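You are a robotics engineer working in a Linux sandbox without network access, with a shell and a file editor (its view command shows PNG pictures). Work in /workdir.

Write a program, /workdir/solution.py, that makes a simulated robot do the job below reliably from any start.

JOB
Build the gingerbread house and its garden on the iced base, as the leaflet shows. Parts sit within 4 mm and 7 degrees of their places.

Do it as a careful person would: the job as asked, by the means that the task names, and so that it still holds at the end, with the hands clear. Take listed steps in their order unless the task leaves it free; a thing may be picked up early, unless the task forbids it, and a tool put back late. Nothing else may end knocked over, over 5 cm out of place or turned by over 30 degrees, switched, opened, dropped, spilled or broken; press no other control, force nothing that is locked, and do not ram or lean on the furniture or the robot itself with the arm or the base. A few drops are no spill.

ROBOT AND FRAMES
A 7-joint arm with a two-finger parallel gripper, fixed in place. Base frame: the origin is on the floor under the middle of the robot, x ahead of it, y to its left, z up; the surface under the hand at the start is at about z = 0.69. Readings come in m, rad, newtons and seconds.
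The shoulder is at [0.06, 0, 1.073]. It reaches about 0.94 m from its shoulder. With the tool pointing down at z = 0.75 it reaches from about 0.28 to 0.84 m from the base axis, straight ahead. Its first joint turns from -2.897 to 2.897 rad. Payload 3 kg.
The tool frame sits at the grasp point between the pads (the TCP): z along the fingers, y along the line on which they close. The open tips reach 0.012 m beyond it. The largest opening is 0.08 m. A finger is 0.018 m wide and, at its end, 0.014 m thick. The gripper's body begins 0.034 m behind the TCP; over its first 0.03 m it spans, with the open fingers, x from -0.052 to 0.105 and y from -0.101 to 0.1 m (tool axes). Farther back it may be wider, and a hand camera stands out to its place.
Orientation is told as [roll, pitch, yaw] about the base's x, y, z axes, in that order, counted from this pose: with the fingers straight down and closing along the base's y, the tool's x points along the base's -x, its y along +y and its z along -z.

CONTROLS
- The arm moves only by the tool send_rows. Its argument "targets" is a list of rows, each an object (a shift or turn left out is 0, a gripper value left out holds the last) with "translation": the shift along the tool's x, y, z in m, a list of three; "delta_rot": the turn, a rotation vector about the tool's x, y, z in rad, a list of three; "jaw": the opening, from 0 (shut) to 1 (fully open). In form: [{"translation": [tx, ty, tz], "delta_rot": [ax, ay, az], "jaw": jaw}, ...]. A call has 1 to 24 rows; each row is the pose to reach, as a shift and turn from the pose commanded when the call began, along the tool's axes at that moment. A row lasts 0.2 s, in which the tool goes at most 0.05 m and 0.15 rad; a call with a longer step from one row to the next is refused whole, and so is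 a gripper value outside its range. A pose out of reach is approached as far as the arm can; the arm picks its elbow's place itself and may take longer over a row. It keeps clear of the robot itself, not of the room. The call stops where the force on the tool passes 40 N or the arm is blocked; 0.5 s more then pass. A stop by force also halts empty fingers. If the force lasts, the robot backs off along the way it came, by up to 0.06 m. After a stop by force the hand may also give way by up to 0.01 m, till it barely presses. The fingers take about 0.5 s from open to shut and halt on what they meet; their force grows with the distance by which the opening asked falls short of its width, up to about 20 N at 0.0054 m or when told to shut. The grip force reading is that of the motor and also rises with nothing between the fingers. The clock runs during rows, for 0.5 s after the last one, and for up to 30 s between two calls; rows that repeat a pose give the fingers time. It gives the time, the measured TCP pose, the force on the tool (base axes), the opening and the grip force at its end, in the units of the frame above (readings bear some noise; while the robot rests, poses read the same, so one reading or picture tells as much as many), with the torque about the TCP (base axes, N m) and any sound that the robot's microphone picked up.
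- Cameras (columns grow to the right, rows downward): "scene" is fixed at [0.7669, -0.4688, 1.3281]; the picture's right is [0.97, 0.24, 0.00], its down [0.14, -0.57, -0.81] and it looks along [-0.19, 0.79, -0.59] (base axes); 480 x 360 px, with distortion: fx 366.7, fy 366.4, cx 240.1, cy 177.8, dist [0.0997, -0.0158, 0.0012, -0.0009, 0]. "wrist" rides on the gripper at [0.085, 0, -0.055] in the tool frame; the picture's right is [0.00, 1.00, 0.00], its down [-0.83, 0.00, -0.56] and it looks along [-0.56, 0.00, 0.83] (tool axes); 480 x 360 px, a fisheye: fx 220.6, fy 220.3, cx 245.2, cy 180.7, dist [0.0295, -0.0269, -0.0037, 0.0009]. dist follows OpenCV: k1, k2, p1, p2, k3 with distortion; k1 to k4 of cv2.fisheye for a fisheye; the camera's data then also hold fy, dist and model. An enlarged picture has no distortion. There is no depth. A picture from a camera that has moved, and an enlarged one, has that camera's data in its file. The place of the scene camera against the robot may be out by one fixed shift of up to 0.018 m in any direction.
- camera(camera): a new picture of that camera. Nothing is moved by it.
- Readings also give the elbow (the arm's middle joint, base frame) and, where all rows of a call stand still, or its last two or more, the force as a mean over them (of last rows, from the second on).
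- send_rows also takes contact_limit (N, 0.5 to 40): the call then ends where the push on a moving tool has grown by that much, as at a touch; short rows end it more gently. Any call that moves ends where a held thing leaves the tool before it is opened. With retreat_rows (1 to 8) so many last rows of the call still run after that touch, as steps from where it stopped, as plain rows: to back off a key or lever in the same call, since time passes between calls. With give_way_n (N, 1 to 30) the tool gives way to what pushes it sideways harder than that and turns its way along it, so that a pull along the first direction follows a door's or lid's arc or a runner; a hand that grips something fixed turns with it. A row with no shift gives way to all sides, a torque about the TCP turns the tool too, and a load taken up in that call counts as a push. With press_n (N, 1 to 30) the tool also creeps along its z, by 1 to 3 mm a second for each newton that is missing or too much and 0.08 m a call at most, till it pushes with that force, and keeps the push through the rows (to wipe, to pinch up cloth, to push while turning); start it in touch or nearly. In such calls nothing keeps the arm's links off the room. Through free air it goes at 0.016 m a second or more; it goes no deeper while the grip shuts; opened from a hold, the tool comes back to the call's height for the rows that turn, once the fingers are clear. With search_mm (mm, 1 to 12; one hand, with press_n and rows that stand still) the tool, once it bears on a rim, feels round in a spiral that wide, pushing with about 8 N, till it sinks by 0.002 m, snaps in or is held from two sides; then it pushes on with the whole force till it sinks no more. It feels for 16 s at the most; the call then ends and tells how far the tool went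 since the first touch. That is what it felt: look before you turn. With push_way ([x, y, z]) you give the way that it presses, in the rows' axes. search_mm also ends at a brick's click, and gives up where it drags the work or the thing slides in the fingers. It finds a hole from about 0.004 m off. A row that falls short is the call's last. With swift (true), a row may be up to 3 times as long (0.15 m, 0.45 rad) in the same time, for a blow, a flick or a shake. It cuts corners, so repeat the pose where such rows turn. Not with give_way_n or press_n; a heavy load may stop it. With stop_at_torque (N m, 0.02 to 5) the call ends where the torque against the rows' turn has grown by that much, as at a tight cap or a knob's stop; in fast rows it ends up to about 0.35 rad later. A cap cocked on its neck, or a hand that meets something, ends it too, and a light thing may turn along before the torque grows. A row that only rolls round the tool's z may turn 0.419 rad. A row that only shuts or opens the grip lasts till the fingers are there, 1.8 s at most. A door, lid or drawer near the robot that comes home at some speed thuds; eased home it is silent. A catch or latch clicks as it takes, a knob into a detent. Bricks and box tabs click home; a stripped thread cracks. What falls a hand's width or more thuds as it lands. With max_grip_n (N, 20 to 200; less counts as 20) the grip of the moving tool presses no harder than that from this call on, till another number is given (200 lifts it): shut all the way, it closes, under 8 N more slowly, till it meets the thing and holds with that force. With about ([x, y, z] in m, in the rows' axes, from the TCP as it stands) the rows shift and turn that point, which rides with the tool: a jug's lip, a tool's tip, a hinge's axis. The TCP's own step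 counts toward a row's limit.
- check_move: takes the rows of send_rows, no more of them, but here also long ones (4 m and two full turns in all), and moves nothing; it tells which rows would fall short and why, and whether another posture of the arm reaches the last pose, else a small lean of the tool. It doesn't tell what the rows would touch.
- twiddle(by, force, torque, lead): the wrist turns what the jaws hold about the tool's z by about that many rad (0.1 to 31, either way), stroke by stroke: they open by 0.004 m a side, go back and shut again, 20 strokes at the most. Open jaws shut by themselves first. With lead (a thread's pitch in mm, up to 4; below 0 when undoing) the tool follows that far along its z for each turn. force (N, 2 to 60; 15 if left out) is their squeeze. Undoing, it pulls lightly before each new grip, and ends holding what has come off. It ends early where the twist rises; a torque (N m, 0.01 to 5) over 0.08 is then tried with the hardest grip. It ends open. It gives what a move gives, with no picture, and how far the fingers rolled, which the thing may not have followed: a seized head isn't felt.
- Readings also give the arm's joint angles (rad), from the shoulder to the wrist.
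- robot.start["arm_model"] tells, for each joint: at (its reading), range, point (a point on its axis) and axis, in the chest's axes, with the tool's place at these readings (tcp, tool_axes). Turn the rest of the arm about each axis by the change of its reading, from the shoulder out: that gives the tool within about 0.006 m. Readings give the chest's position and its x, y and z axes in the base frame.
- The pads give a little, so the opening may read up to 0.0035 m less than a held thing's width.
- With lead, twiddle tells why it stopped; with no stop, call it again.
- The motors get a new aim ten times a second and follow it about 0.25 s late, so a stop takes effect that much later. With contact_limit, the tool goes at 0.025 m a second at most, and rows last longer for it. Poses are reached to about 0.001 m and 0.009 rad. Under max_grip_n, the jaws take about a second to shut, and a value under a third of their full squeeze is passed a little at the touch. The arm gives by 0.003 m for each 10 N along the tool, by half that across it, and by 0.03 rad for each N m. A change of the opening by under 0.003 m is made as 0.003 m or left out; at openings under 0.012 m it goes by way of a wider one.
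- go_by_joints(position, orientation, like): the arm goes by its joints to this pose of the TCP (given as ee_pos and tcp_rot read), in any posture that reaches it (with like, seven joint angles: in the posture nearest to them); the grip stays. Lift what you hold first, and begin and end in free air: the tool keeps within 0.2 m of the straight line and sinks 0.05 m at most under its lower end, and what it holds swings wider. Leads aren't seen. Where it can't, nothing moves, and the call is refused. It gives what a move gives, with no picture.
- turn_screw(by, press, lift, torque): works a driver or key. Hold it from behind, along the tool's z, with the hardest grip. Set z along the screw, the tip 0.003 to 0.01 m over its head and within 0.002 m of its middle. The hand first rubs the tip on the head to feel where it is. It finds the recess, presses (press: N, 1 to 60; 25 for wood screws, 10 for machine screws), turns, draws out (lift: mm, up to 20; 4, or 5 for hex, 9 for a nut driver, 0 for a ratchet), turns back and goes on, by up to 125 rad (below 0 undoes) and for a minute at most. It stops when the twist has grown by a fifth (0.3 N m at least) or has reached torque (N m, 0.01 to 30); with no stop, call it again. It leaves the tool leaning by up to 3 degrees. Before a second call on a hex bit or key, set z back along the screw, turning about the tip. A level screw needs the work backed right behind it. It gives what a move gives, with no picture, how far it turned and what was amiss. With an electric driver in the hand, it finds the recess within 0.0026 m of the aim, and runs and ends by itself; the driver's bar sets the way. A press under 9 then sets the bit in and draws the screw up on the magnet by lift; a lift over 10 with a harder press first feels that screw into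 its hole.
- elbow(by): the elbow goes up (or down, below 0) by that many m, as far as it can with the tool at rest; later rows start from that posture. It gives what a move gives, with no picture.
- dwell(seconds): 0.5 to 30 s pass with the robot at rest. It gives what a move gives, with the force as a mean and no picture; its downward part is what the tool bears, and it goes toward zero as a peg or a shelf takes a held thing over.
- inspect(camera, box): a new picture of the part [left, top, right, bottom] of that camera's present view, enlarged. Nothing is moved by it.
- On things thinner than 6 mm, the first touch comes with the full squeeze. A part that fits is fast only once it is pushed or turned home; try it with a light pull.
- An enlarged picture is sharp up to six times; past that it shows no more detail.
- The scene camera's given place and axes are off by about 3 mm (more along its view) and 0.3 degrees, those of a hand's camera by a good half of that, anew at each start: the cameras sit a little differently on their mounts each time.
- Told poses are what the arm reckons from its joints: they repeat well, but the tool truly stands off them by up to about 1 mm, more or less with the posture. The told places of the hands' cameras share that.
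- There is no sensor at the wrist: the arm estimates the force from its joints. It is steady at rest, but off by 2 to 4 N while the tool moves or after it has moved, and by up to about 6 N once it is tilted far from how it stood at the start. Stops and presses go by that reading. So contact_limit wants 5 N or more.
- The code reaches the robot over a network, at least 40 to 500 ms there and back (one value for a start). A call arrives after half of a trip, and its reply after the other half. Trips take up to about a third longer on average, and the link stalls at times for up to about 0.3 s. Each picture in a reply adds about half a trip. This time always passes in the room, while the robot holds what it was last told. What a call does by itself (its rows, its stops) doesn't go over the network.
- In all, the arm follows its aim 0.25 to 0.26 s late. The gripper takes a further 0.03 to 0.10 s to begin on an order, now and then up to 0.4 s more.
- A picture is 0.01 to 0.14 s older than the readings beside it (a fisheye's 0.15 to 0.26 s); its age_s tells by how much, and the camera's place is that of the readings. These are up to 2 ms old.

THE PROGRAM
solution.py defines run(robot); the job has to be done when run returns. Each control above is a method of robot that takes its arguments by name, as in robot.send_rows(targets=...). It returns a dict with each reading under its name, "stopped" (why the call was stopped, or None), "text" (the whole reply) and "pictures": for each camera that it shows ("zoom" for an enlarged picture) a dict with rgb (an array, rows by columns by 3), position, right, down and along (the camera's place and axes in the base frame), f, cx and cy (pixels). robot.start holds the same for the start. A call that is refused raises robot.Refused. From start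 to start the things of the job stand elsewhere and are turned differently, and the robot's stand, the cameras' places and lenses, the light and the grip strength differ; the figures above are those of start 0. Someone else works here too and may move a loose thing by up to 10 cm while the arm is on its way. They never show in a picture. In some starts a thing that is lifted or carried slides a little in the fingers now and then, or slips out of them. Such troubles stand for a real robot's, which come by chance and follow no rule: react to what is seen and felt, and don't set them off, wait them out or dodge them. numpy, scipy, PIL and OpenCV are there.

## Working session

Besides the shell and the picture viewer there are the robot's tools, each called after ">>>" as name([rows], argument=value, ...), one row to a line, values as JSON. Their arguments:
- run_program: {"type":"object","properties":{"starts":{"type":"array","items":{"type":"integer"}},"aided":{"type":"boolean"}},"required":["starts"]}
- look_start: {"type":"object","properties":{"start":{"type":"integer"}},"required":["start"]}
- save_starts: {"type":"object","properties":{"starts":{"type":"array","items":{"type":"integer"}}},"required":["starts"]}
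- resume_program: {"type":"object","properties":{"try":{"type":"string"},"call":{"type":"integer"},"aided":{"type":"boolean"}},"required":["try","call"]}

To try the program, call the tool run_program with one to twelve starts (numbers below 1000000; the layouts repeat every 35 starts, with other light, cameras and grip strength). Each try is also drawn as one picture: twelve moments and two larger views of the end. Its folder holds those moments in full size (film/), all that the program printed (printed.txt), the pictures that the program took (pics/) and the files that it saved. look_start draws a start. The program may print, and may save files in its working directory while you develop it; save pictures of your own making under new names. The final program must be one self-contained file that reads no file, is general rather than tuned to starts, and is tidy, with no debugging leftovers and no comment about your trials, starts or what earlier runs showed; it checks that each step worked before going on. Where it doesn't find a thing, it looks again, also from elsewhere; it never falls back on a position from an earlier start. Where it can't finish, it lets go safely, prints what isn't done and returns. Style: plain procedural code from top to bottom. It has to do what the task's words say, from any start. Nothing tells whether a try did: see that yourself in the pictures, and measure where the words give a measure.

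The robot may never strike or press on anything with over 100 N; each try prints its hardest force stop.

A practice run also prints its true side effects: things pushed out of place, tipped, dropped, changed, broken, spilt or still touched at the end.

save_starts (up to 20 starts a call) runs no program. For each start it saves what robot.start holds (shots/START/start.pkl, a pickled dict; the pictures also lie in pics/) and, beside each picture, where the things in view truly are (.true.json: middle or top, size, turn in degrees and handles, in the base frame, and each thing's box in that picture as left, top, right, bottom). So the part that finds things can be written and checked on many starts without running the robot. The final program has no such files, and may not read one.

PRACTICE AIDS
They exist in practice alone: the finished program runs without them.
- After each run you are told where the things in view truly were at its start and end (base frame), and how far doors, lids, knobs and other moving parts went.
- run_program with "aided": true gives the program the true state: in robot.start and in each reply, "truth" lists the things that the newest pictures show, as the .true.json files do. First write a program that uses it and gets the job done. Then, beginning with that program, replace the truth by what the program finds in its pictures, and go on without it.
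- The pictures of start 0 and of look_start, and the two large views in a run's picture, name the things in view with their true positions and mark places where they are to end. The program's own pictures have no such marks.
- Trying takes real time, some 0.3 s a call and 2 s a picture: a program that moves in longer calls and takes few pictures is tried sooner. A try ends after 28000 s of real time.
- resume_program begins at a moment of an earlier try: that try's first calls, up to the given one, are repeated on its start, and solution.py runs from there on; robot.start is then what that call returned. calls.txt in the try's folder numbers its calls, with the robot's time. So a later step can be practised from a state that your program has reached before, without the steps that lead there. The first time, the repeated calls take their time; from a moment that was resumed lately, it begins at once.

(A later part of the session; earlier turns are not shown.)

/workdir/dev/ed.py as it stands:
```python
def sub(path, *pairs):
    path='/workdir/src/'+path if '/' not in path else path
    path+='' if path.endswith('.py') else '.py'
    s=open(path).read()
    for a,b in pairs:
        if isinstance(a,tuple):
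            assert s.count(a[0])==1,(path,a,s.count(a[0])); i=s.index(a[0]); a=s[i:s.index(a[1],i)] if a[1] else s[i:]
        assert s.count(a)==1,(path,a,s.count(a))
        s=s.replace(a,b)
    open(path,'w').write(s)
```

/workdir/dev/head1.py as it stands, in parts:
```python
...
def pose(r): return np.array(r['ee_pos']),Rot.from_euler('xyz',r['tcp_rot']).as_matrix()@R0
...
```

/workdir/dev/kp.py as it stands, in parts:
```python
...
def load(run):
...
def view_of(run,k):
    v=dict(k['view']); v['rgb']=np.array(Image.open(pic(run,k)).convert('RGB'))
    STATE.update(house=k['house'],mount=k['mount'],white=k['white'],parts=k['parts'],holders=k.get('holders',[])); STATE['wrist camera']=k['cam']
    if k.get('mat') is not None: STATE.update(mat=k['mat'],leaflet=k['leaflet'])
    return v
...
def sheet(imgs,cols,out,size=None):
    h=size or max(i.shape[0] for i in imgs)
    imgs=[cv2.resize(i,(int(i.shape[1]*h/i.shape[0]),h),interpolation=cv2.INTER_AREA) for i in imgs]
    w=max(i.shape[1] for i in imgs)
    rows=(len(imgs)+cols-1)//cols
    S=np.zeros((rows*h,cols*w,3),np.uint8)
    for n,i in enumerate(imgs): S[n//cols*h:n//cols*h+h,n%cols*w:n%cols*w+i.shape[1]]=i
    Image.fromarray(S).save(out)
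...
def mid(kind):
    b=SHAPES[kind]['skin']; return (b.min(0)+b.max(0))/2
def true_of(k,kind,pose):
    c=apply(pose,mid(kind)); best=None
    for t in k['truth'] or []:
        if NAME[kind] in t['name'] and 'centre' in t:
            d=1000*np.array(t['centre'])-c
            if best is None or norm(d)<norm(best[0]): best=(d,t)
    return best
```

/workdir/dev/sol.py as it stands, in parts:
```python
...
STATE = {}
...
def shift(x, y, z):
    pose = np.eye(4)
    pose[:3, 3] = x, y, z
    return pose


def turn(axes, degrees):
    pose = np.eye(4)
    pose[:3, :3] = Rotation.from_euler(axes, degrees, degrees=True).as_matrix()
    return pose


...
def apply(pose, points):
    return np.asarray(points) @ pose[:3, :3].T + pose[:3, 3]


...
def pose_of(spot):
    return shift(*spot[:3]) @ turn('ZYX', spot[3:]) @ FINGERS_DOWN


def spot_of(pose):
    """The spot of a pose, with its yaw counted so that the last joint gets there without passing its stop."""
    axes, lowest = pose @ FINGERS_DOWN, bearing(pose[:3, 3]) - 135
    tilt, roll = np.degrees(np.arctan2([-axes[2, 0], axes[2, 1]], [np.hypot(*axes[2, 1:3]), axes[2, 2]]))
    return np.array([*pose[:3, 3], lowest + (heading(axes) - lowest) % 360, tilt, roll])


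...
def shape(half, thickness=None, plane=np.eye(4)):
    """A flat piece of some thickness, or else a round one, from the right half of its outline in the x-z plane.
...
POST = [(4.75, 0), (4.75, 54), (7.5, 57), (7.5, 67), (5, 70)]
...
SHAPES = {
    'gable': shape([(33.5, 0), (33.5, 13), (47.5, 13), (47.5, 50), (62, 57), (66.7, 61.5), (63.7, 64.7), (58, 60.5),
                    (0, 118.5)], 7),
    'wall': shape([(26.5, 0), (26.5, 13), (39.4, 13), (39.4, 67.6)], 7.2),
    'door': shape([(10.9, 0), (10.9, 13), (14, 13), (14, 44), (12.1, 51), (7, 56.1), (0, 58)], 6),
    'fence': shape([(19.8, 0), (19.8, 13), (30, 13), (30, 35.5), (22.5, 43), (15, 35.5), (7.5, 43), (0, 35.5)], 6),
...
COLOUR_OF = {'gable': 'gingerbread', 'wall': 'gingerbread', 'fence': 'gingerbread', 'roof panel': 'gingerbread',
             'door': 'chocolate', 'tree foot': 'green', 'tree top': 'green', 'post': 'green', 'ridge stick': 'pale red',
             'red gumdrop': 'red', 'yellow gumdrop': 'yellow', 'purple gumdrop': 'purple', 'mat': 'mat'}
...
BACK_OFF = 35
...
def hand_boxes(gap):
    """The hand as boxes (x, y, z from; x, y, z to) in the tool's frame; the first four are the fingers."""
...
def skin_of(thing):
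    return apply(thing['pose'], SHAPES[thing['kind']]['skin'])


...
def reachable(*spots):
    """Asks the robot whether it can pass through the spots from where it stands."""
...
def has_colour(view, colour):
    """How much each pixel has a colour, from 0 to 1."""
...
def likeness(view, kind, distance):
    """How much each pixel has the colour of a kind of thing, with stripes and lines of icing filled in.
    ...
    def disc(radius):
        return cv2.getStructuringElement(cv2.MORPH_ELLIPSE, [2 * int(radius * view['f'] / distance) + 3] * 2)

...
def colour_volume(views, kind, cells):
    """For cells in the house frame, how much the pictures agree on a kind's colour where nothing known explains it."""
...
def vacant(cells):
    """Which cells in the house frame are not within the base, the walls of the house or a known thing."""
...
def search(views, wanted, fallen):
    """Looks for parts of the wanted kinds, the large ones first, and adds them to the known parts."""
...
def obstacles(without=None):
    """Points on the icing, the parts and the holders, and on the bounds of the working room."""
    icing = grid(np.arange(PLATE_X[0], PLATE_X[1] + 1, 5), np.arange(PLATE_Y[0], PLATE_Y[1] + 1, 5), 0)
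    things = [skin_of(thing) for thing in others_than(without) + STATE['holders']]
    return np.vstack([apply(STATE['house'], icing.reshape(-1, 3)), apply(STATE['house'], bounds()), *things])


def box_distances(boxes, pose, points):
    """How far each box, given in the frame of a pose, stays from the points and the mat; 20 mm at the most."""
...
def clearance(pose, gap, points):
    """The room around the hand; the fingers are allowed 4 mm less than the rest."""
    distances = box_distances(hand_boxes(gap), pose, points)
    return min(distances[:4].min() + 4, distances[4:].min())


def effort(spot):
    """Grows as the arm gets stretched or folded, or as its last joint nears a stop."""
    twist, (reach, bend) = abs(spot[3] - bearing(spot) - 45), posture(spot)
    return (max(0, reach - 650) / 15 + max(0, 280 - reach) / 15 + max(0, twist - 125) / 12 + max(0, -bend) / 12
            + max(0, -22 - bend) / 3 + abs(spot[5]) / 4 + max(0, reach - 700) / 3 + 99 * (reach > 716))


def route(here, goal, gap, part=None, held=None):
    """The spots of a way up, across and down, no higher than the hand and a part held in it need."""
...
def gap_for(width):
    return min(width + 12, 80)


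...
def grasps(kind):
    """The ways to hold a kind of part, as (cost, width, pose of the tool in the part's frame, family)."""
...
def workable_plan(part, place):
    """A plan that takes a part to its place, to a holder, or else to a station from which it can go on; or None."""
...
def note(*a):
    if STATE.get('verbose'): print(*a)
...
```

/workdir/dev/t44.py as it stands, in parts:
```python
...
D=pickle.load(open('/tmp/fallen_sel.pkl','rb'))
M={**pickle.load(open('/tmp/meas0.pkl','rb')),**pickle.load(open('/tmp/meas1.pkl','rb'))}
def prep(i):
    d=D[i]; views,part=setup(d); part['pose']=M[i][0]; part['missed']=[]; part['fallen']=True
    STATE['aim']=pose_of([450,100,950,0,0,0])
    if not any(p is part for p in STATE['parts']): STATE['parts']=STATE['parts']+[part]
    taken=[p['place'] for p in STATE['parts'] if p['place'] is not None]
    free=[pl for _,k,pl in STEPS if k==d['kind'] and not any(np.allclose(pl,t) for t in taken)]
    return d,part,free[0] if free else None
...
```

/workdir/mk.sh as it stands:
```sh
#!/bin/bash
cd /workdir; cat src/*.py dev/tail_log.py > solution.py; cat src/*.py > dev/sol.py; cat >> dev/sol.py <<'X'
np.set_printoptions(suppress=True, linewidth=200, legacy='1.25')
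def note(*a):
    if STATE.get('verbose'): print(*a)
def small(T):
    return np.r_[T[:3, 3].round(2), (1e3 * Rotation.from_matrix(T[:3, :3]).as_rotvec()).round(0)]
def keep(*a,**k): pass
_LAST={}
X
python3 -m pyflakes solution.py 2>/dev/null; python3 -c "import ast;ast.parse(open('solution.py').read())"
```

View /tmp/a.png

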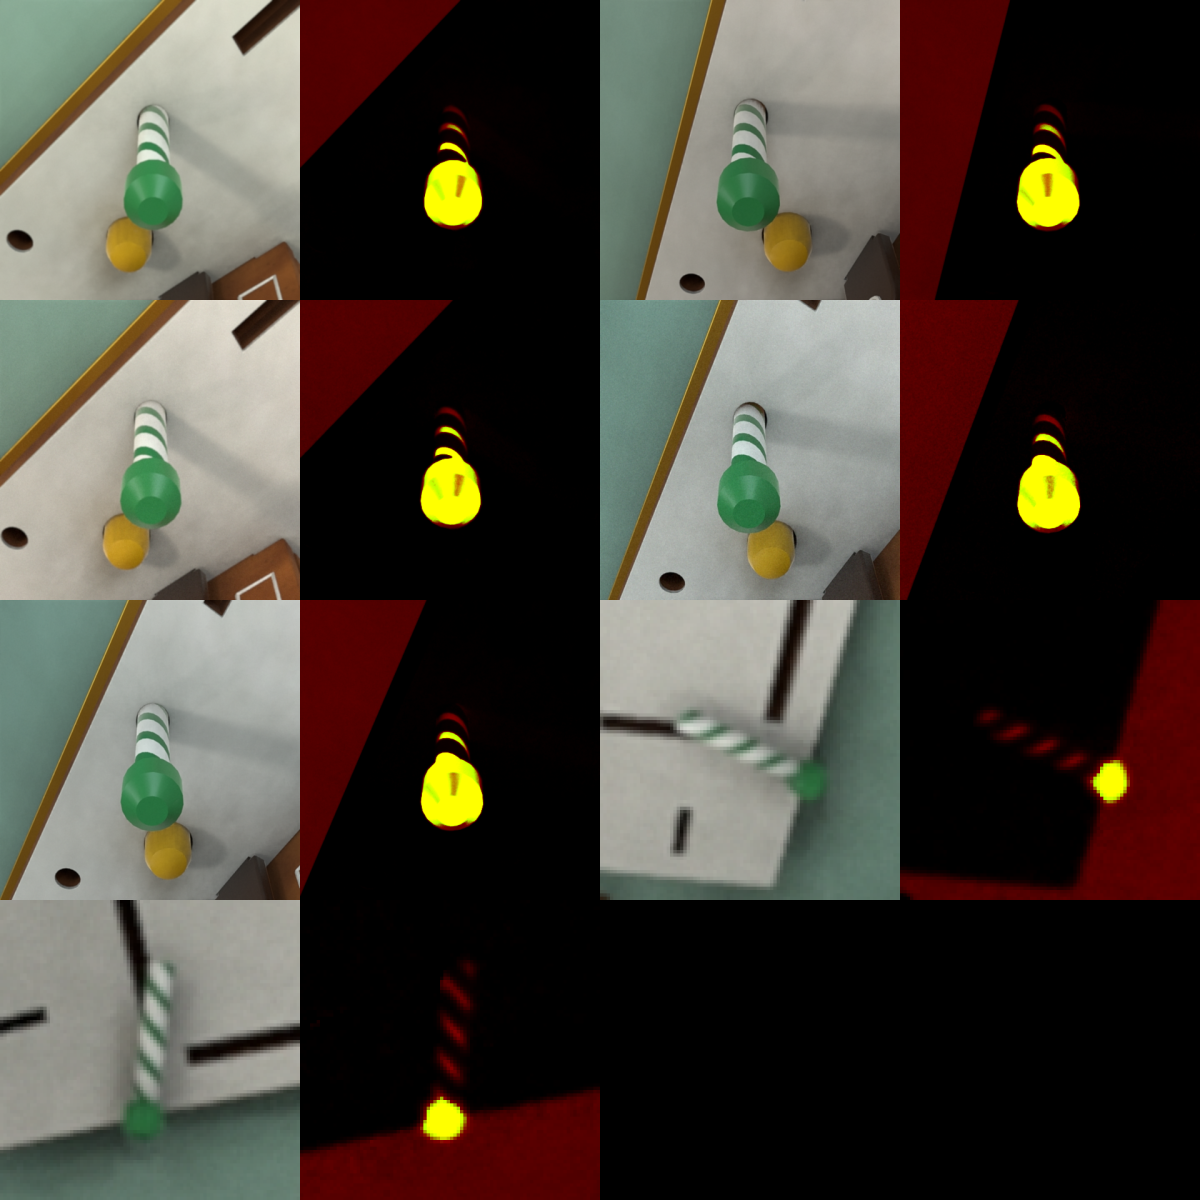

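```bash
cd /workdir/dev; (python3 t44.py 0 > /tmp/t44_0.txt 2>&1 &) ; cat > e10.py <<'X'
from ed import sub
sub('b_model',
("""WHOLE_POST = shape(POST)
""","""SHAPES['lying post'] = shape(POST)
"""),
("""    'mat': ((-.36, -.12), (-.2, .06), (-1, .3)),
""","""    'mat': ((-.36, -.12), (-.2, .06), (-1, .3)),
    'pale green': ((-2, -.12), (-1.2, .1), (-1.5, .4)),
    'white': ((-.12, .1), (-.2, .2), (-.6, .8)),
"""),
("""'purple gumdrop': 'purple', 'mat': 'mat'}""","""'purple gumdrop': 'purple', 'mat': 'mat',
             'lying post': 'green'}"""),
(("def model_of(kind, lying):","def faces_of"),'''def guise(kind, lying):
    """The name under which a kind is recognised: a post by its head, but by its striped stem too when it lies."""
    return 'lying post' if lying and kind == 'post' else kind


'''))
sub('e_find',
(('''    image = has_colour(view, COLOUR_OF[kind])
    if kind == 'door':''','def silhouette'),'''    def filled_in(image, radius):
        return cv2.morphologyEx(image, cv2.MORPH_CLOSE, disc(radius))

    image = has_colour(view, COLOUR_OF[kind])
    if kind == 'door':
        image = cv2.morphologyEx(image, cv2.MORPH_OPEN, disc(.3))
    if kind == 'lying post':
        image = np.maximum(image, np.minimum(*[filled_in(has_colour(view, stripe), 6) for stripe in ('pale green', 'white')]))
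    return filled_in(image, 5 if kind in ('ridge stick', 'door') else 1.6)


'''),
("shift(*-model_of(kind, True)['within'].mean(0))","shift(*-SHAPES[guise(kind, True)]['within'].mean(0))"),
("apply(rest, model_of(kind, rest[2, 2] < .5)[name])","apply(rest, SHAPES[guise(kind, rest[2, 2] < .5)][name])"),
("""    kind, model, values = part['kind'], model_of(part['kind'], pose[2, 2] < .8), np.zeros(7)
""","""    kind, values = guise(part['kind'], pose[2, 2] < .8), np.zeros(7)
    model = SHAPES[kind]
"""),
("""    model = dict(model, edges=model['edges'][bare], along=model['along'][bare])
""","""    if not bare.any():
        return pose, 0, 0
    model = dict(model, edges=model['edges'][bare], along=model['along'][bare])
"""),
("likeness(view, part['kind'], distance) * clear","likeness(view, guise(part['kind'], True), distance) * clear"),
("""        rated, volume = [], colour_volume(views, kind, cells) * (vacant(cells) if fallen else 1)
        for lying in (False, True)[:1 + fallen]:
""","""        rated = []
        for lying in (False, True)[:1 + fallen]:
            volume = colour_volume(views, guise(kind, lying), cells) * (vacant(cells) if fallen else 1)
"""))
X
python3 e10.py; grep -n "model_of\|WHOLE_POST" ../src/*.py; diff <(grep -n "MORPH_CLOSE" src_021/e_find.py) /dev/null; cd ..; ./mk.sh; cd dev; cat > t50.py <<'X'
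from kp import *
import sol
STATE['verbose']=True
run='022_start108'
K=[k for k in load(run) if k['label']=='survey']
print(len(K),[k['call'] for k in K])
ims=[]
for lo,hi in ((12,17),(17,29)):
    views=[view_of(run,k) for k in K[lo:hi]]
    n=len(STATE['parts']); search(views,['post'],True)
    if len(STATE['parts'])>n:
        p=STATE['parts'][-1]; print(true_of(K[lo],'post',p['pose']), p['pose'].round(2))
    for v,k in list(zip(views,K[lo:hi]))[:3]:
        ims+=[v['rgb'],np.dstack([(255*likeness(v,'lying post',250)).astype(np.uint8)]*3)]
sheet(ims[:8],2,'/tmp/a.png',300)
X
python3 t50.py
```

```text
1d0
< 29:    return cv2.morphologyEx(image, cv2.MORPH_CLOSE, disc(5 if kind in ('ridge stick', 'door') else 1.6))
41 [26, 29, 32, 35, 38, 41, 44, 47, 50, 53, 56, 59, 82, 85, 88, 91, 94, 98, 101, 104, 107, 110, 113, 116, 119, 122, 125, 128, 131, 135, 138, 141, 144, 147, 150, 153, 156, 159, 162, 165, 168]
post [0.66, 0.18, 0.11, 0.01, 0.01, 0.01, 0.0, 0.0]
(array([-1.77185375,  0.30550831,  1.68336865]), {'name': 'candy post', 'centre': [0.597, 0.305, 0.727], 'size': [0.016, 0.016, 0.07], 'yaw': 113.0, 'tilt': 87, 'foot_top_z': [0.714, 0.739]}) [[ -0.44  -0.05   0.9  567.31]
 [  0.9   -0.01   0.44 289.44]
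 [ -0.01   1.     0.05 723.68]
 [  0.     0.     0.     1.  ]]
post [0.45, 0.1, 0.05, 0.05, 0.05, 0.02, 0.01, 0.01]
(array([-2.22522568,  0.01780397,  1.14765704]), {'name': 'candy post', 'centre': [0.597, 0.305, 0.727], 'size': [0.016, 0.016, 0.07], 'yaw': 113.0, 'tilt': 87, 'foot_top_z': [0.714, 0.739]}) [[ -0.44  -0.04   0.9  567.84]
 [  0.9   -0.03   0.44 289.59]
 [  0.01   1.     0.05 724.12]
 [  0.     0.     0.     1.  ]]
```

View /tmp/a.png

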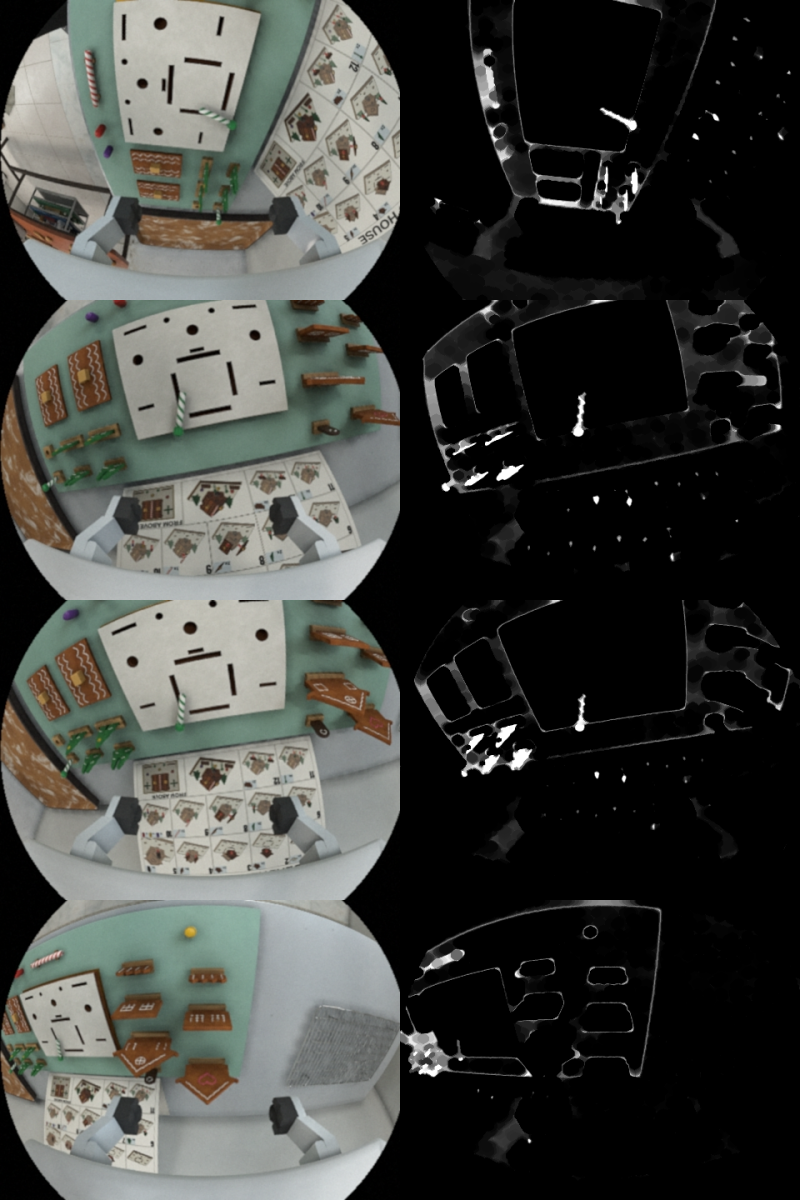

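```bash
cd /workdir/dev; cat /tmp/t44_0.txt | wc -l; cat > e11.py <<'X'
from ed import sub
sub('f_plan',
('''def drags(part):''','''def pinches(part):
    """Yields the ways to pinch a part by any two opposite sides, as (cost, width, pose of the tool)."""
    body = skin_of(part)
    for yaw, tilt, roll in product(range(0, 360, 10), (0, 20, -20, 40), (0, 20, -20)):
        axes = pose_of([*body.mean(0), yaw, tilt, roll])
        x, y, z = apply(inv(axes), body).T
        for offset in [offset for offset in range(-35, 36, 7) if x.min() < offset < x.max()]:
            off_middle = abs(x - offset)
            for depth in (4, 6, 9, 13, 18, 24):
                tips = z[off_middle < 7].min() + depth
                pinched, nearby = (off_middle < 7) & (z < tips - 2), y[(off_middle < 11) & (z < tips + 2)]
                width, taper = np.ptp(y[pinched]), np.ptp(nearby) - np.ptp(y[pinched])
                left, right = (np.c_[x, z][pinched & (abs(y - side) < .7)] for side in (y[pinched].min(), y[pinched].max()))
                skew = norm(np.maximum(left.min(0) - right.max(0), right.min(0) - left.max(0)).clip(0))
                if 5 < width < 73 and taper < 3 and skew < width / 5:
                    hand = axes @ shift(offset, y[pinched].min() + width / 2, tips - 12)
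                    bite = tips - max(left[:, 1].min(), right[:, 1].min())
                    yield (effort(spot_of(hand)) + abs(tilt) / 15 + abs(offset) / 7 + 2 * taper + 20 * skew / width
                           + 30 / bite), width, hand


def workable_pinch(part):
    """A plan to lift a fallen part out of a place where none of its usual grips fits, or None."""
    others, tried = obstacles(part), 0
    others = others[norm(others - part['pose'][:3, 3], axis=1) < 350]
    points = np.vstack([others, skin_of(part)])
    for _, width, hand in sorted(pinches(part), key=lambda pinch: pinch[0]):
        gap, family = gap_for(width), f'pinch {width // 8}'
        if part.get('missed', []).count(family) < 2 and tried < 20 and clearance(hand, gap, points[::7]) > 5:
            if all(clearance(hand @ shift(0, 0, -back), gap, points) > 5 for back in (0, 15, BACK_OFF)):
                if all(clearance(shift(0, 0, rise) @ hand, gap, others) > 5 for rise in (15, 40)):
                    tried += 1
                    if reachable(*route(spot_of(STATE['aim']), spot_of(hand @ shift(0, 0, -BACK_OFF)), gap), spot_of(hand)):
                        note('pinch', round(_, 1), round(width), spot_of(hand).round())
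                        return {'width': width, 'source': part['pose'], 'grasp': inv(part['pose']) @ hand, 'family': family}
    return None


def drags(part):'''))
X
python3 e11.py; cd ..; ./mk.sh; cd dev; cat > t51.py <<'X'
from t44 import *
idx=[i for i in range(len(D)) if D[i]['truth']['tilt']>4 and M[i][1]>.45 and D[i]['truth']['tilt']<170]
if len(sys.argv)>1: idx=[int(a) for a in sys.argv[1:]]
for i in idx:
    d,part,place=prep(i); t0=time.time()
    P=inv(STATE['house'])@part['pose']; c=apply(P,mid(d['kind']))
    pl=workable_pinch(part); o='none'
    if pl:
        A=spot_of(pl['source']@pl['grasp']); o='w%d t%d r%d at %s close %s'%(pl['width'],A[4],A[5],pl['grasp'][:3,3].round(),pl['grasp'][:3,1].round(1))
    print(i,d['kind'],c.round(),'up',P[2,:3].round(2),o,'%.0fs'%(time.time()-t0),flush=True)
X
sleep 240; cat /tmp/t44_0.txt
```

```text
9
0 016 15 wall [-139.  -73.    1.] up [0.24 0.93 0.27] w68 t28 r17>14 mat 5s
4 016 15 yellow gumdrop [ 343. -162.   -9.] up [ 0.  1. -0.] w17 t50 r0>-38 F 2s
6 016 15 fence [  60. -148.   -4.] up [0.   0.85 0.53] w60 t-2 r0>28 mat 32s
14 016 17 red gumdrop [ 338. -158.   -9.] up [ 0.  1. -0.] w17 t-29 r0>61 F 3s
16 016 17 fence [-240.  -96.   -9.] up [-0.01  0.96  0.29] w60 t38 r0>-34 holder 0s
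18 016 2 ridge stick [   4. -191.  -12.] up [0. 0. 1.] w12 t0 r0>0 F 0s
22 016 7 tree top [181.   4. -15.] up [ 0.  1. -0.] NOTHING 5s
24 016 8 wall [-165.  -17.    0.] up [-0.08  0.99  0.11] w68 t10 r6>15 mat 4s
34 017 53 tree top [193.  11.  -5.] up [ 0. -1. -0.] drag 25s
36 017 53 tree top [181.  19.  -4.] up [-0.  1. -0.] drag 20s
44 019 51 door [ -3. -91.   3.] up [-0.  1. -0.] w28 t-28 r0>61 holder 6s
48 020 70 wall [-341.   95.   22.] up [ 1.  0. -0.] w8 t51 r0>-37 holder 1s
51 020 71 tree foot [-161.   15.   11.] up [-0.99 -0.02 -0.11] w6 t50 r-1>-46 holder 2s
53 020 71 tree foot [-104.   15.   18.] up [-0.99 -0.    0.13] w6 t58 r0>-24 F 0s
55 020 71 tree foot [103.  16.  18.] up [0.99 0.01 0.13] w6 t-36 r0>46 F 1s
57 020 71 tree top [-102.   14.   51.] up [ 0.   -0.14  0.99] w6 t0 r-7>0 F 0s
59 020 71 tree top [144.  12.  11.] up [0.01 0.69 0.72] drag 9s
61 020 71 tree top [139.   2.   1.] up [0.   0.89 0.45] NOTHING 10s
63 020 71 tree top [140.  -6.   1.] up [0.   0.9  0.43] NOTHING 9s
65 020 71 tree top [-105.   15.   51.] up [ 0.   -0.14  0.99] w6 t0 r-7>0 F 0s
70 020 73 door [-204.   80.   -8.] up [ 0.16  0.96 -0.23] w28 t-28 r-10>-14 mat 114s
72 020 73 tree top [155. -32. -10.] up [ 0.28  0.95 -0.11] NOTHING 12s
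74 020 74 tree foot [-100.   47.    3.] up [-0.  1. -0.] drag 18s
76 020 74 tree foot [ 89. -70.   3.] up [-0. -1.  0.] drag 26s
```

```bash
cd /workdir/dev; python3 t51.py 2>&1 | tail -70; echo; tail -n +25 /tmp/t44_0.txt
```

```text
18 ridge stick [   4. -191.  -12.] up [0. 0. 1.] w11 t19 r0 at [-12.  -0.  19.] close [-0.1 -1.  -0. ] 3s
21 fence [-90. -98.   3.] up [ 0.  1. -0.] w60 t0 r0 at [ 5. 11. 17.] close [ 0.7 -0.   0.7] 5s
22 tree top [181.   4. -15.] up [ 0.  1. -0.] none 5s
23 purple gumdrop [ 92. -77.   9.] up [-0.  1. -0.] w30 t-20 r0 at [ 3.  8. 15.] close [-0.1 -0.   1. ] 2s
24 wall [-165.  -17.    0.] up [-0.08  0.99  0.11] w69 t0 r0 at [21.  2. 34.] close [ 0.1  0.1 -1. ] 4s
33 tree top [199.  -1.  -5.] up [-0.  1. -0.] w52 t19 r0 at [-3.  8. 13.] close [-0.9 -0.  -0.5] 3s
34 tree top [193.  11.  -5.] up [ 0. -1. -0.] w58 t0 r0 at [-1. -2. 16.] close [ 0.7 -0.   0.7] 3s
35 tree top [186.  13.  -4.] up [-0.  1. -0.] w51 t0 r0 at [-1.  2.  6.] close [-1.  -0.  -0.2] 3s
36 tree top [181.  19.  -4.] up [-0.  1. -0.] w40 t19 r0 at [-3.  4. 33.] close [-1.  -0.  -0.2] 3s
39 tree foot [288. 153. -15.] up [0. 1. 0.] none 9s
44 door [ -3. -91.   3.] up [-0.  1. -0.] w27 t0 r0 at [-0. 11. 50.] close [-1.  0. -0.] 4s
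47 wall [-232.   -1.   -5.] up [0.12 0.97 0.2 ] w62 t0 r0 at [29.  7. 43.] close [ 0.4  0.1 -0.9] 4s
48 wall [-341.   95.   22.] up [ 1.  0. -0.] w8 t0 r0 at [27. -0. 35.] close [-0.   1.  -0.1] 4s
50 door [   0. -101.    3.] up [-0.  1.  0.] w28 t0 r0 at [-0. 11. 36.] close [-1. -0. -0.] 3s
51 tree foot [-161.   15.   11.] up [-0.99 -0.02 -0.11] w6 t0 r0 at [-13.  -0.  29.] close [-0.  1.  0.] 2s
52 tree foot [-105.   16.   19.] up [-0.99 -0.    0.14] w6 t0 r0 at [-10.   0.  32.] close [-0.  1. -0.] 2s
53 tree foot [-104.   15.   18.] up [-0.99 -0.    0.13] w6 t0 r0 at [-10.   0.  32.] close [-0.  1. -0.] 2s
54 tree foot [180.  15.   3.] up [ 0.96  0.   -0.26] w6 t0 r0 at [15.  0. 19.] close [0. 1. 0.] 3s
55 tree foot [103.  16.  18.] up [0.99 0.01 0.13] w6 t0 r0 at [10. -0. 32.] close [-0.  1. -0.] 2s
56 tree foot [97. 14. 21.] up [-0.94 -0.01 -0.33] w6 t0 r0 at [-16.  -0.  25.] close [ 0. -1. -0.] 2s
57 tree top [-102.   14.   51.] up [ 0.   -0.14  0.99] w6 t0 r0 at [ 0. -1. 77.] close [0.  1.  0.1] 2s
58 tree top [-102.   16.   52.] up [-0.04 -0.14  0.99] w8 t0 r0 at [-2. -1. 68.] close [-0.2  1.   0.1] 2s
59 tree top [144.  12.  11.] up [0.01 0.69 0.72] w43 t-20 r0 at [-0. -4. 25.] close [ 1.  -0.1  0. ] 3s
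60 tree top [138.  10.   1.] up [0.   0.89 0.45] w42 t-20 r0 at [ 0.  3. 28.] close [ 1.   0.  -0.1] 3s
61 tree top [139.   2.   1.] up [0.   0.89 0.45] w42 t19 r0 at [ 0.  3. 28.] close [-1. -0.  0.] 3s
62 tree top [141.  -4.   1.] up [-0.01  0.91  0.43] w42 t19 r0 at [-0.  3. 28.] close [-1.  0. -0.] 3s
63 tree top [140.  -6.   1.] up [0.   0.9  0.43] w42 t-20 r0 at [-0.  3. 28.] close [ 1. -0.  0.] 3s
64 tree top [142. -11.   0.] up [-0.    0.91  0.41] w42 t19 r0 at [-0.  3. 27.] close [-1.   0.  -0.1] 2s
65 tree top [-105.   15.   51.] up [ 0.   -0.14  0.99] w6 t0 r0 at [ 0. -1. 77.] close [0.  1.  0.1] 2s
66 tree top [108.  15.  37.] up [ 0.   -0.14  0.99] w6 t0 r0 at [ 0. -1. 77.] close [-0.   1.   0.1] 2s
70 door [-204.   80.   -8.] up [ 0.16  0.96 -0.23] w29 t0 r0 at [ 0.  1. 21.] close [-1.   0.2  0.1] 2s
71 door [-81. -89.   3.] up [-0. -1.  0.] w58 t0 r0 at [ -1. -11.  28.] close [-0.3  0.  -1. ] 3s
72 tree top [155. -32. -10.] up [ 0.28  0.95 -0.11] w28 t39 r0 at [18.  8.  9.] close [-0.6  0.1 -0.8] 3s
73 wall [-250.   91.   -8.] up [-0.    0.98 -0.19] w69 t19 r0 at [7. 5. 8.] close [1.  0.  0.2] 4s
74 tree foot [-100.   47.    3.] up [-0.  1. -0.] w70 t0 r0 at [-1. 11. 32.] close [ 0.3  0.  -0.9] 4s
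75 tree foot [ 80. -94.   3.] up [0. 1. 0.] w70 t0 r0 at [-1. 11. 32.] close [-0.3  0.   0.9] 4s
76 tree foot [ 89. -70.   3.] up [-0. -1.  0.] w52 t0 r0 at [ -4. -11.  28.] close [-0.9 -0.  -0.4] 4s
77 tree foot [ 79. -28.   3.] up [0. 1. 0.] w68 t-20 r0 at [-4. 13. 33.] close [-0.2 -0.   1. ] 5s
79 door [-166.  149.  -12.] up [-0.15  0.99 -0.04] w28 t-20 r0 at [-1. 10. 17.] close [ 1.   0.1 -0.1] 3s
81 tree foot [164.  65.  -8.] up [-0.33 -0.94 -0.05] w39 t0 r0 at [ 3. -8. 51.] close [-0.9  0.3  0.4] 5s
82 wall [158.  -4.   0.] up [-0.04  0.98 -0.18] w53 t0 r0 at [-0.  7. -2.] close [-1. -0.  0.] 4s
83 door [ 37. -15.  14.] up [-1.  0. -0.] none 3s
84 door [ 73. -24.  14.] up [-1.  0. -0.] w6 t0 r0 at [-6.  0. 57.] close [-0.  -1.   0.1] 2s
85 tree foot [328. 104.   9.] up [ 0.81 -0.01 -0.59] w7 t39 r0 at [ 6. -0.  4.] close [-0.   1.  -0.1] 3s
86 tree foot [330. 107.   7.] up [-0.85  0.01 -0.53] w6 t19 r0 at [-11.   0.   5.] close [ 0.  -1.  -0.1] 3s
87 tree foot [334. 110.   6.] up [ 0.86 -0.01 -0.5 ] w6 t19 r0 at [18. -0.  8.] close [ 0.  1. -0.] 2s
88 tree top [235.  43.  -4.] up [ 0.  1. -0.] w52 t0 r0 at [ 5.  2. 17.] close [-0.9  0.   0.4] 3s
89 tree top [219.  34.  -4.] up [ 0.  1. -0.] w42 t0 r0 at [-0.  2. 27.] close [-1.  -0.  -0.1] 2s
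91 wall [-216.  -93.   -3.] up [-0.  1. -0.] w67 t0 r0 at [-28.  10.  34.] close [-0.  0.  1.] 3s
92 wall [ 81. -95.   4.] up [-0. -1.  0.] w67 t0 r0 at [ 14. -10.  34.] close [-0.  0. -1.] 3s
93 wall [-344.   96.   22.] up [ 1. -0. -0.] w7 t0 r0 at [27.  0. 35.] close [-0.  1.  0.] 3s
94 door [ -3. -64.  27.] up [ 0.   -0.5   0.87] w28 t19 r0 at [-0. -7. 34.] close [ 1. -0. -0.] 2s
95 tree top [ 41. 124. -15.] up [-0.  1. -0.] w29 t19 r0 at [-1. 13. 45.] close [-1.   0.  -0.2] 3s
96 tree top [132.  -1.   3.] up [-0.    0.86  0.51] w42 t39 r0 at [ 0. 11. 26.] close [-1.   0.  -0.1] 3s
97 tree top [137.  -0.   2.] up [0.01 0.88 0.47] w42 t-20 r0 at [ 0.  3. 28.] close [ 1. -0. -0.] 3s
98 tree top [141.   3.   0.] up [0.01 0.91 0.41] w42 t19 r0 at [-0.  3. 27.] close [-1.  0. -0.] 3s
100 wall [-211.  -92.   -3.] up [0. 1. 0.] w70 t0 r0 at [35. 10. 32.] close [0.3 0.  1. ] 4s
101 wall [-80. -86.   4.] up [-0. -1.  0.] w68 t0 r0 at [  7. -10.  34.] close [ 0.1  0.  -1. ] 4s
102 wall [-212.  -45.   -5.] up [-0.22  0.97  0.06] w68 t39 r0 at [ 2.  3. 34.] close [ 0.   0.1 -1. ] 4s
103 wall [-85. -86.   4.] up [0. 1. 0.] w68 t0 r0 at [-7. 10. 34.] close [0. 0. 1.] 4s
104 wall [-328.   95.   21.] up [ 1. -0. -0.] w8 t0 r0 at [27.  0. 35.] close [-0.  -1.  -0.1] 3s
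105 tree foot [-111.   48.    3.] up [-0.  1. -0.] w64 t19 r0 at [10. -0. 41.] close [ 0.6  0.  -0.8] 4s
106 tree foot [ 223. -183.  -15.] up [-0.  1.  0.] w67 t0 r0 at [-0. 11. 33.] close [-0.  0. -1.] 3s
107 tree foot [ 206. -166.  -15.] up [ 0. -1.  0.] w70 t0 r0 at [ -1. -11.  32.] close [ 0.3 -0.  -0.9] 3s
108 tree foot [ 226. -181.  -15.] up [-0.  1.  0.] w70 t0 r0 at [ 0. 11. 32.] close [-0.3  0.  -0.9] 3s
109 tree foot [ 214. -164.  -15.] up [-0.  1.  0.] w70 t0 r0 at [ 0. 11. 33.] close [-0.2  0.  -1. ] 3s
110 tree foot [ 220. -189.  -15.] up [-0.  1.  0.] w70 t0 r0 at [-1. 11. 32.] close [ 0.3  0.  -1. ] 3s
112 tree top [-103.  114.  -15.] up [-0.  1.  0.] w51 t0 r0 at [-5. 11. 18.] close [-0.9 -0.  -0.4] 3s
115 door [-205.  107.   11.] up [ 0.   -0.11  0.99] w28 t0 r0 at [-0. -2. 46.] close [ 1.  -0.1 -0. ] 2s
118 red gumdrop [  3. -85.   9.] up [0.   0.9  0.43] w17 t39 r-19 at [-1.  8. 28.] close [-0.7 -0.5  0.4] 4s

79 020 75 door [-166.  149.  -12.] up [-0.15  0.99 -0.04] drag 127s
82 020 76 wall [158.  -4.   0.] up [-0.04  0.98 -0.18] NOTHING 9s
84 020 76 door [ 73. -24.  14.] up [-1.  0. -0.] w6 t52 r0>-37 holder 1s
86 020 76 tree foot [330. 107.   7.] up [-0.85  0.01 -0.53] NOTHING 8s
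88 020 76 tree top [235.  43.  -4.] up [ 0.  1. -0.] drag 22s
91 020 77 wall [-216.  -93.   -3.] up [-0.  1. -0.] w68 t29 r0>28 mat 9s
93 020 77 wall [-344.   96.   22.] up [ 1. -0. -0.] w8 t51 r0>-37 holder 1s
95 020 77 tree top [ 41. 124. -15.] up [-0.  1. -0.] drag 13s
97 020 78 tree top [137.  -0.   2.] up [0.01 0.88 0.47] NOTHING 13s
100 020 80 wall [-211.  -92.   -3.] up [0. 1. 0.] w68 t28 r0>28 mat 6s
102 020 80 wall [-212.  -45.   -5.] up [-0.22  0.97  0.06] NOTHING 6s
104 020 80 wall [-328.   95.   21.] up [ 1. -0. -0.] w8 t59 r0>-30 holder 0s
106 020 80 tree foot [ 223. -183.  -15.] up [-0.  1.  0.] drag 20s
108 020 80 tree foot [ 226. -181.  -15.] up [-0.  1.  0.] drag 18s
110 020 80 tree foot [ 220. -189.  -15.] up [-0.  1.  0.] drag 20s
115 020 87 door [-205.  107.   11.] up [ 0.   -0.11  0.99] w28 t23 r0>29 F 1s
```

```bash
cd /workdir/dev; cat > t52.py <<'X'
from t44 import *
STATE['verbose']=True
for i in [int(a) for a in sys.argv[1:]]:
    d,part,place=prep(i); t0=time.time()
    P=inv(STATE['house'])@part['pose']; c=apply(P,mid(d['kind']))
    print('==',i,d['kind'],c.round(),P[:3,2].round(2),part['pose'][:3,3].round())
    pts=np.vstack([obstacles(part),skin_of(part)])
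    for cost,w,g,f in grasps(d['kind']):
        for s in (0,180):
            h=part['pose']@turn('z',s)@g
            if h[2,2]<-.4 and abs(h[2,1])<.5:
                r=box_distances(hand_boxes(gap_for(w)),h,pts)
                if min(r[:4].min()+4,r[4:].min())>2: print(f,w,spot_of(h).round(),r[:4].min().round(1),r[4:].min().round(1),round(effort(spot_of(h)),1))
    workable_plan(part,place)
X
python3 t52.py 106 76 2>&1 | cut -c1-220
```

```text
== 106 tree foot [ 223. -183.  -15.] [ 0.71 -0.71  0.  ] [600.  21. 705.]
1 52 [600.   6. 718.  90. -29.   0.] 0.0 6.0 0.0
1 52 [600.   6. 718. -90.  29.  -0.] 0.0 20.0 0.9
1 52 [600.   6. 718. -90.  33.  -0.] 0.0 20.0 0.9
1 52 [600.   6. 715.  90.   0.   0.] 0.0 18.1 0.0
1 52 [600.   6. 715. -90.  -0.  -0.] 0.0 18.1 0.9
1 52 [600.   6. 717.  90. -15.   0.] 0.0 20.0 0.0
1 52 [600.   6. 717. -90.  15.  -0.] 0.0 20.0 0.9
1 52 [600.   6. 717.  90.  15.   0.] 0.0 15.2 0.0
1 52 [600.   6. 717. -90. -15.  -0.] 0.0 15.2 0.9
2 52 [600.   3. 717. -90.  51.  -0.] 0.0 4.3 0.9
2 52 [600.   3. 718. -90.  47.  -0.] 0.0 9.3 0.9
3 67 [600. -12. 715. 180.  -0.   0.] 1.2 20.0 0.9
3 67 [600. -12. 715. 180.  -0.   0.] 1.2 20.0 0.9
3 67 [600. -12. 717. 180. -15.   0.] 1.2 16.6 0.9
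3 67 [600. -12. 717. 180.  15.   0.] 1.2 16.7 1.5
3 67 [600. -12. 717. 180.  15.   0.] 1.2 16.7 1.5
3 67 [600. -12. 717. 180. -15.   0.] 1.2 16.6 0.9
3 67 [600. -12. 718. 180.  30.   0.] 1.2 7.7 6.3
3 67 [600. -12. 718. 180.  30.   0.] 1.2 7.7 6.3
no plan 0
no plan 0
no plan 0
no plan 0
no plan 0
no plan 0
stops []
== 76 tree foot [ 89. -70.   3.] [ 0.24 -0.97  0.  ] [ 461. -340.  723.]
1 52 [ 446. -344.  736.   14.  -29.    0.] 0.0 8.6 0.6
1 52 [ 446. -344.  736. -166.   29.   -0.] 0.0 9.6 4.3
1 52 [ 446. -344.  732.   14.  -29.    0.] 0.0 6.6 0.6
1 52 [ 446. -344.  732. -166.   29.   -0.] 0.0 8.7 4.4
1 52 [ 446. -344.  736.   14.  -33.    0.] 0.0 4.2 0.9
1 52 [ 446. -344.  736. -166.   33.   -0.] 0.0 12.2 4.6
1 52 [ 446. -344.  732.   14.  -33.    0.] 0.0 2.1 0.9
1 52 [ 446. -344.  732. -166.   33.   -0.] 0.0 11.3 4.6
2 52 [ 443. -344.  735. -166.   51.   -0.] 1.2 4.3 5.9
2 52 [ 443. -344.  736. -166.   47.   -0.] 1.0 9.4 5.4
2 52 [ 443. -344.  732. -166.   47.   -0.] 0.0 5.4 5.4
3 67 [ 428. -348.  735.  104.  -15.    0.] 1.2 7.2 0.0
3 67 [ 428. -348.  731.  104.  -15.    0.] 0.0 5.8 0.0
3 67 [ 428. -348.  735.  104.  -15.    0.] 1.2 7.2 0.0
3 67 [ 428. -348.  731.  104.  -15.    0.] 0.0 5.8 0.0
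3 67 [ 428. -348.  736.  104.  -30.    0.] 1.2 5.6 0.0
3 67 [ 428. -348.  732.  104.  -30.    0.] 0.0 4.1 0.0
3 67 [ 428. -348.  736.  104.  -30.    0.] 1.2 5.6 0.0
3 67 [ 428. -348.  732.  104.  -30.    0.] 0.0 4.1 0.0
no plan 0
no plan 0
no plan 0
no plan 0
no plan 0
no plan 0
stops []
```

```bash
cd /workdir/dev; cat > t53.py <<'X'
from t44 import *
d,part,place=prep(106)
print([(p['kind'],p['pose'][:3,3].round()) for p in STATE['parts'] if 'tree' in p['kind']], part['pose'][:3,3])
for cost,w,g,f in grasps(d['kind']):
    h=part['pose']@g
    if f==1 and h[2,2]<-.99:
        print(g.round(1)); print(box_distances(hand_boxes(gap_for(w)),h,obstacles(part))[:4],box_distances(hand_boxes(gap_for(w)),h,skin_of(part))[:4])
X
python3 t53.py
```

```text
[('tree foot', array([789., 208., 702.])), ('tree top', array([806.,  98., 702.])), ('tree top', array([742., 162., 702.])), ('tree foot', array([600.,  21., 705.]))] [600.18107501  21.34555281 704.66075286]
[[-0.  -1.  -0.   0. ]
 [-0.   0.  -1.  10.2]
 [ 1.   0.  -0.  15. ]
 [ 0.   0.   0.   1. ]]
[ 0.          0.          0.         17.65521371] [ 1.20000254 20.          1.19999966 20.        ]
[[-0.  -1.  -0.   0. ]
 [-0.   0.  -1.   6.2]
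 [ 1.   0.  -0.  15. ]
 [ 0.   0.   0.   1. ]]
[-2.79999746  0.         -2.80000034 13.65521371] [-2.79999746 17.66465397 -2.80000034 17.66465397]
```

```bash
cd /workdir/dev; cat > t54.py <<'X'
from t44 import *
import cProfile,pstats
STATE['verbose']=True
d,part,place=prep(int(sys.argv[1]))
cProfile.run('workable_plan(part,place)','/tmp/prof')
pstats.Stats('/tmp/prof').sort_stats('cumtime').print_stats(14)
X
python3 t54.py 70 2>&1 | cut -c1-170 | uniq -c | tail -45
```

```text
      6 no plan 0
      1 stops [20.6, 18.5, 29.2, 18.1, 32.5, 21.4, 21.2, 17.8, 28.7, 15.2, 38.2, 25.4, 25.5, 28.8, 15.3, 30.4, 16.9, 22.2, 15.8, 20.5, 16.4, 35.9, 22.4, 44.1, 32.2, 19.0, 16.8, 1
      1 plan 1 15.3 [5.6 6.3] 28 [ 0. 12. 29.] [445. 511. 723.  48. -28. -11.] [529. 190. 734. 135. -15.  -0.] STATION
      1 no plan 0
      1 plan 1 11.4 [ 5.2 10. ] 28 [ -0. -11.  31.] [531. 189. 733. -45.  60.   0.] [462. 526. 732.  43. -30.  -0.] STATION
      1 Sun Dec 27 19:37:23 2026    /tmp/prof
      1 
      1          14053505 function calls (14053270 primitive calls) in 116.002 seconds
      1 
      1    Ordered by: cumulative time
      1    List reduced from 214 to 14 due to restriction <14>
      1 
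      1    ncalls  tottime  percall  cumtime  percall filename:lineno(function)
      1         1    0.000    0.000  116.002  116.002 {built-in method builtins.exec}
      1         1    0.000    0.000  116.002  116.002 <string>:1(<module>)
      1         1    0.000    0.000  116.002  116.002 /workdir/dev/sol.py:1131(workable_plan)
      1       231    0.676    0.003  114.305    0.495 /workdir/dev/sol.py:1000(plans)
      1         2    0.003    0.001  111.151   55.576 /workdir/dev/sol.py:1098(stations)
      1       225    0.011    0.000  111.076    0.494 /workdir/dev/sol.py:1102(<genexpr>)
      1       185    0.029    0.000  110.740    0.599 {built-in method builtins.next}
      1     45645    1.449    0.000  104.234    0.002 /workdir/dev/sol.py:1010(room)
      1    117356    0.694    0.000   99.746    0.001 /workdir/dev/sol.py:944(clearance)
      1    117694   41.612    0.000   98.851    0.001 /workdir/dev/sol.py:935(box_distances)
      1    952947   32.282    0.000   32.282    0.000 {method 'reduce' of 'numpy.ufunc' objects}
      1    255572   17.215    0.000   17.316    0.000 /workdir/dev/sol.py:44(apply)
      1    117694    0.138    0.000   16.257    0.000 {method 'all' of 'numpy.ndarray' objects}
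      2 
```

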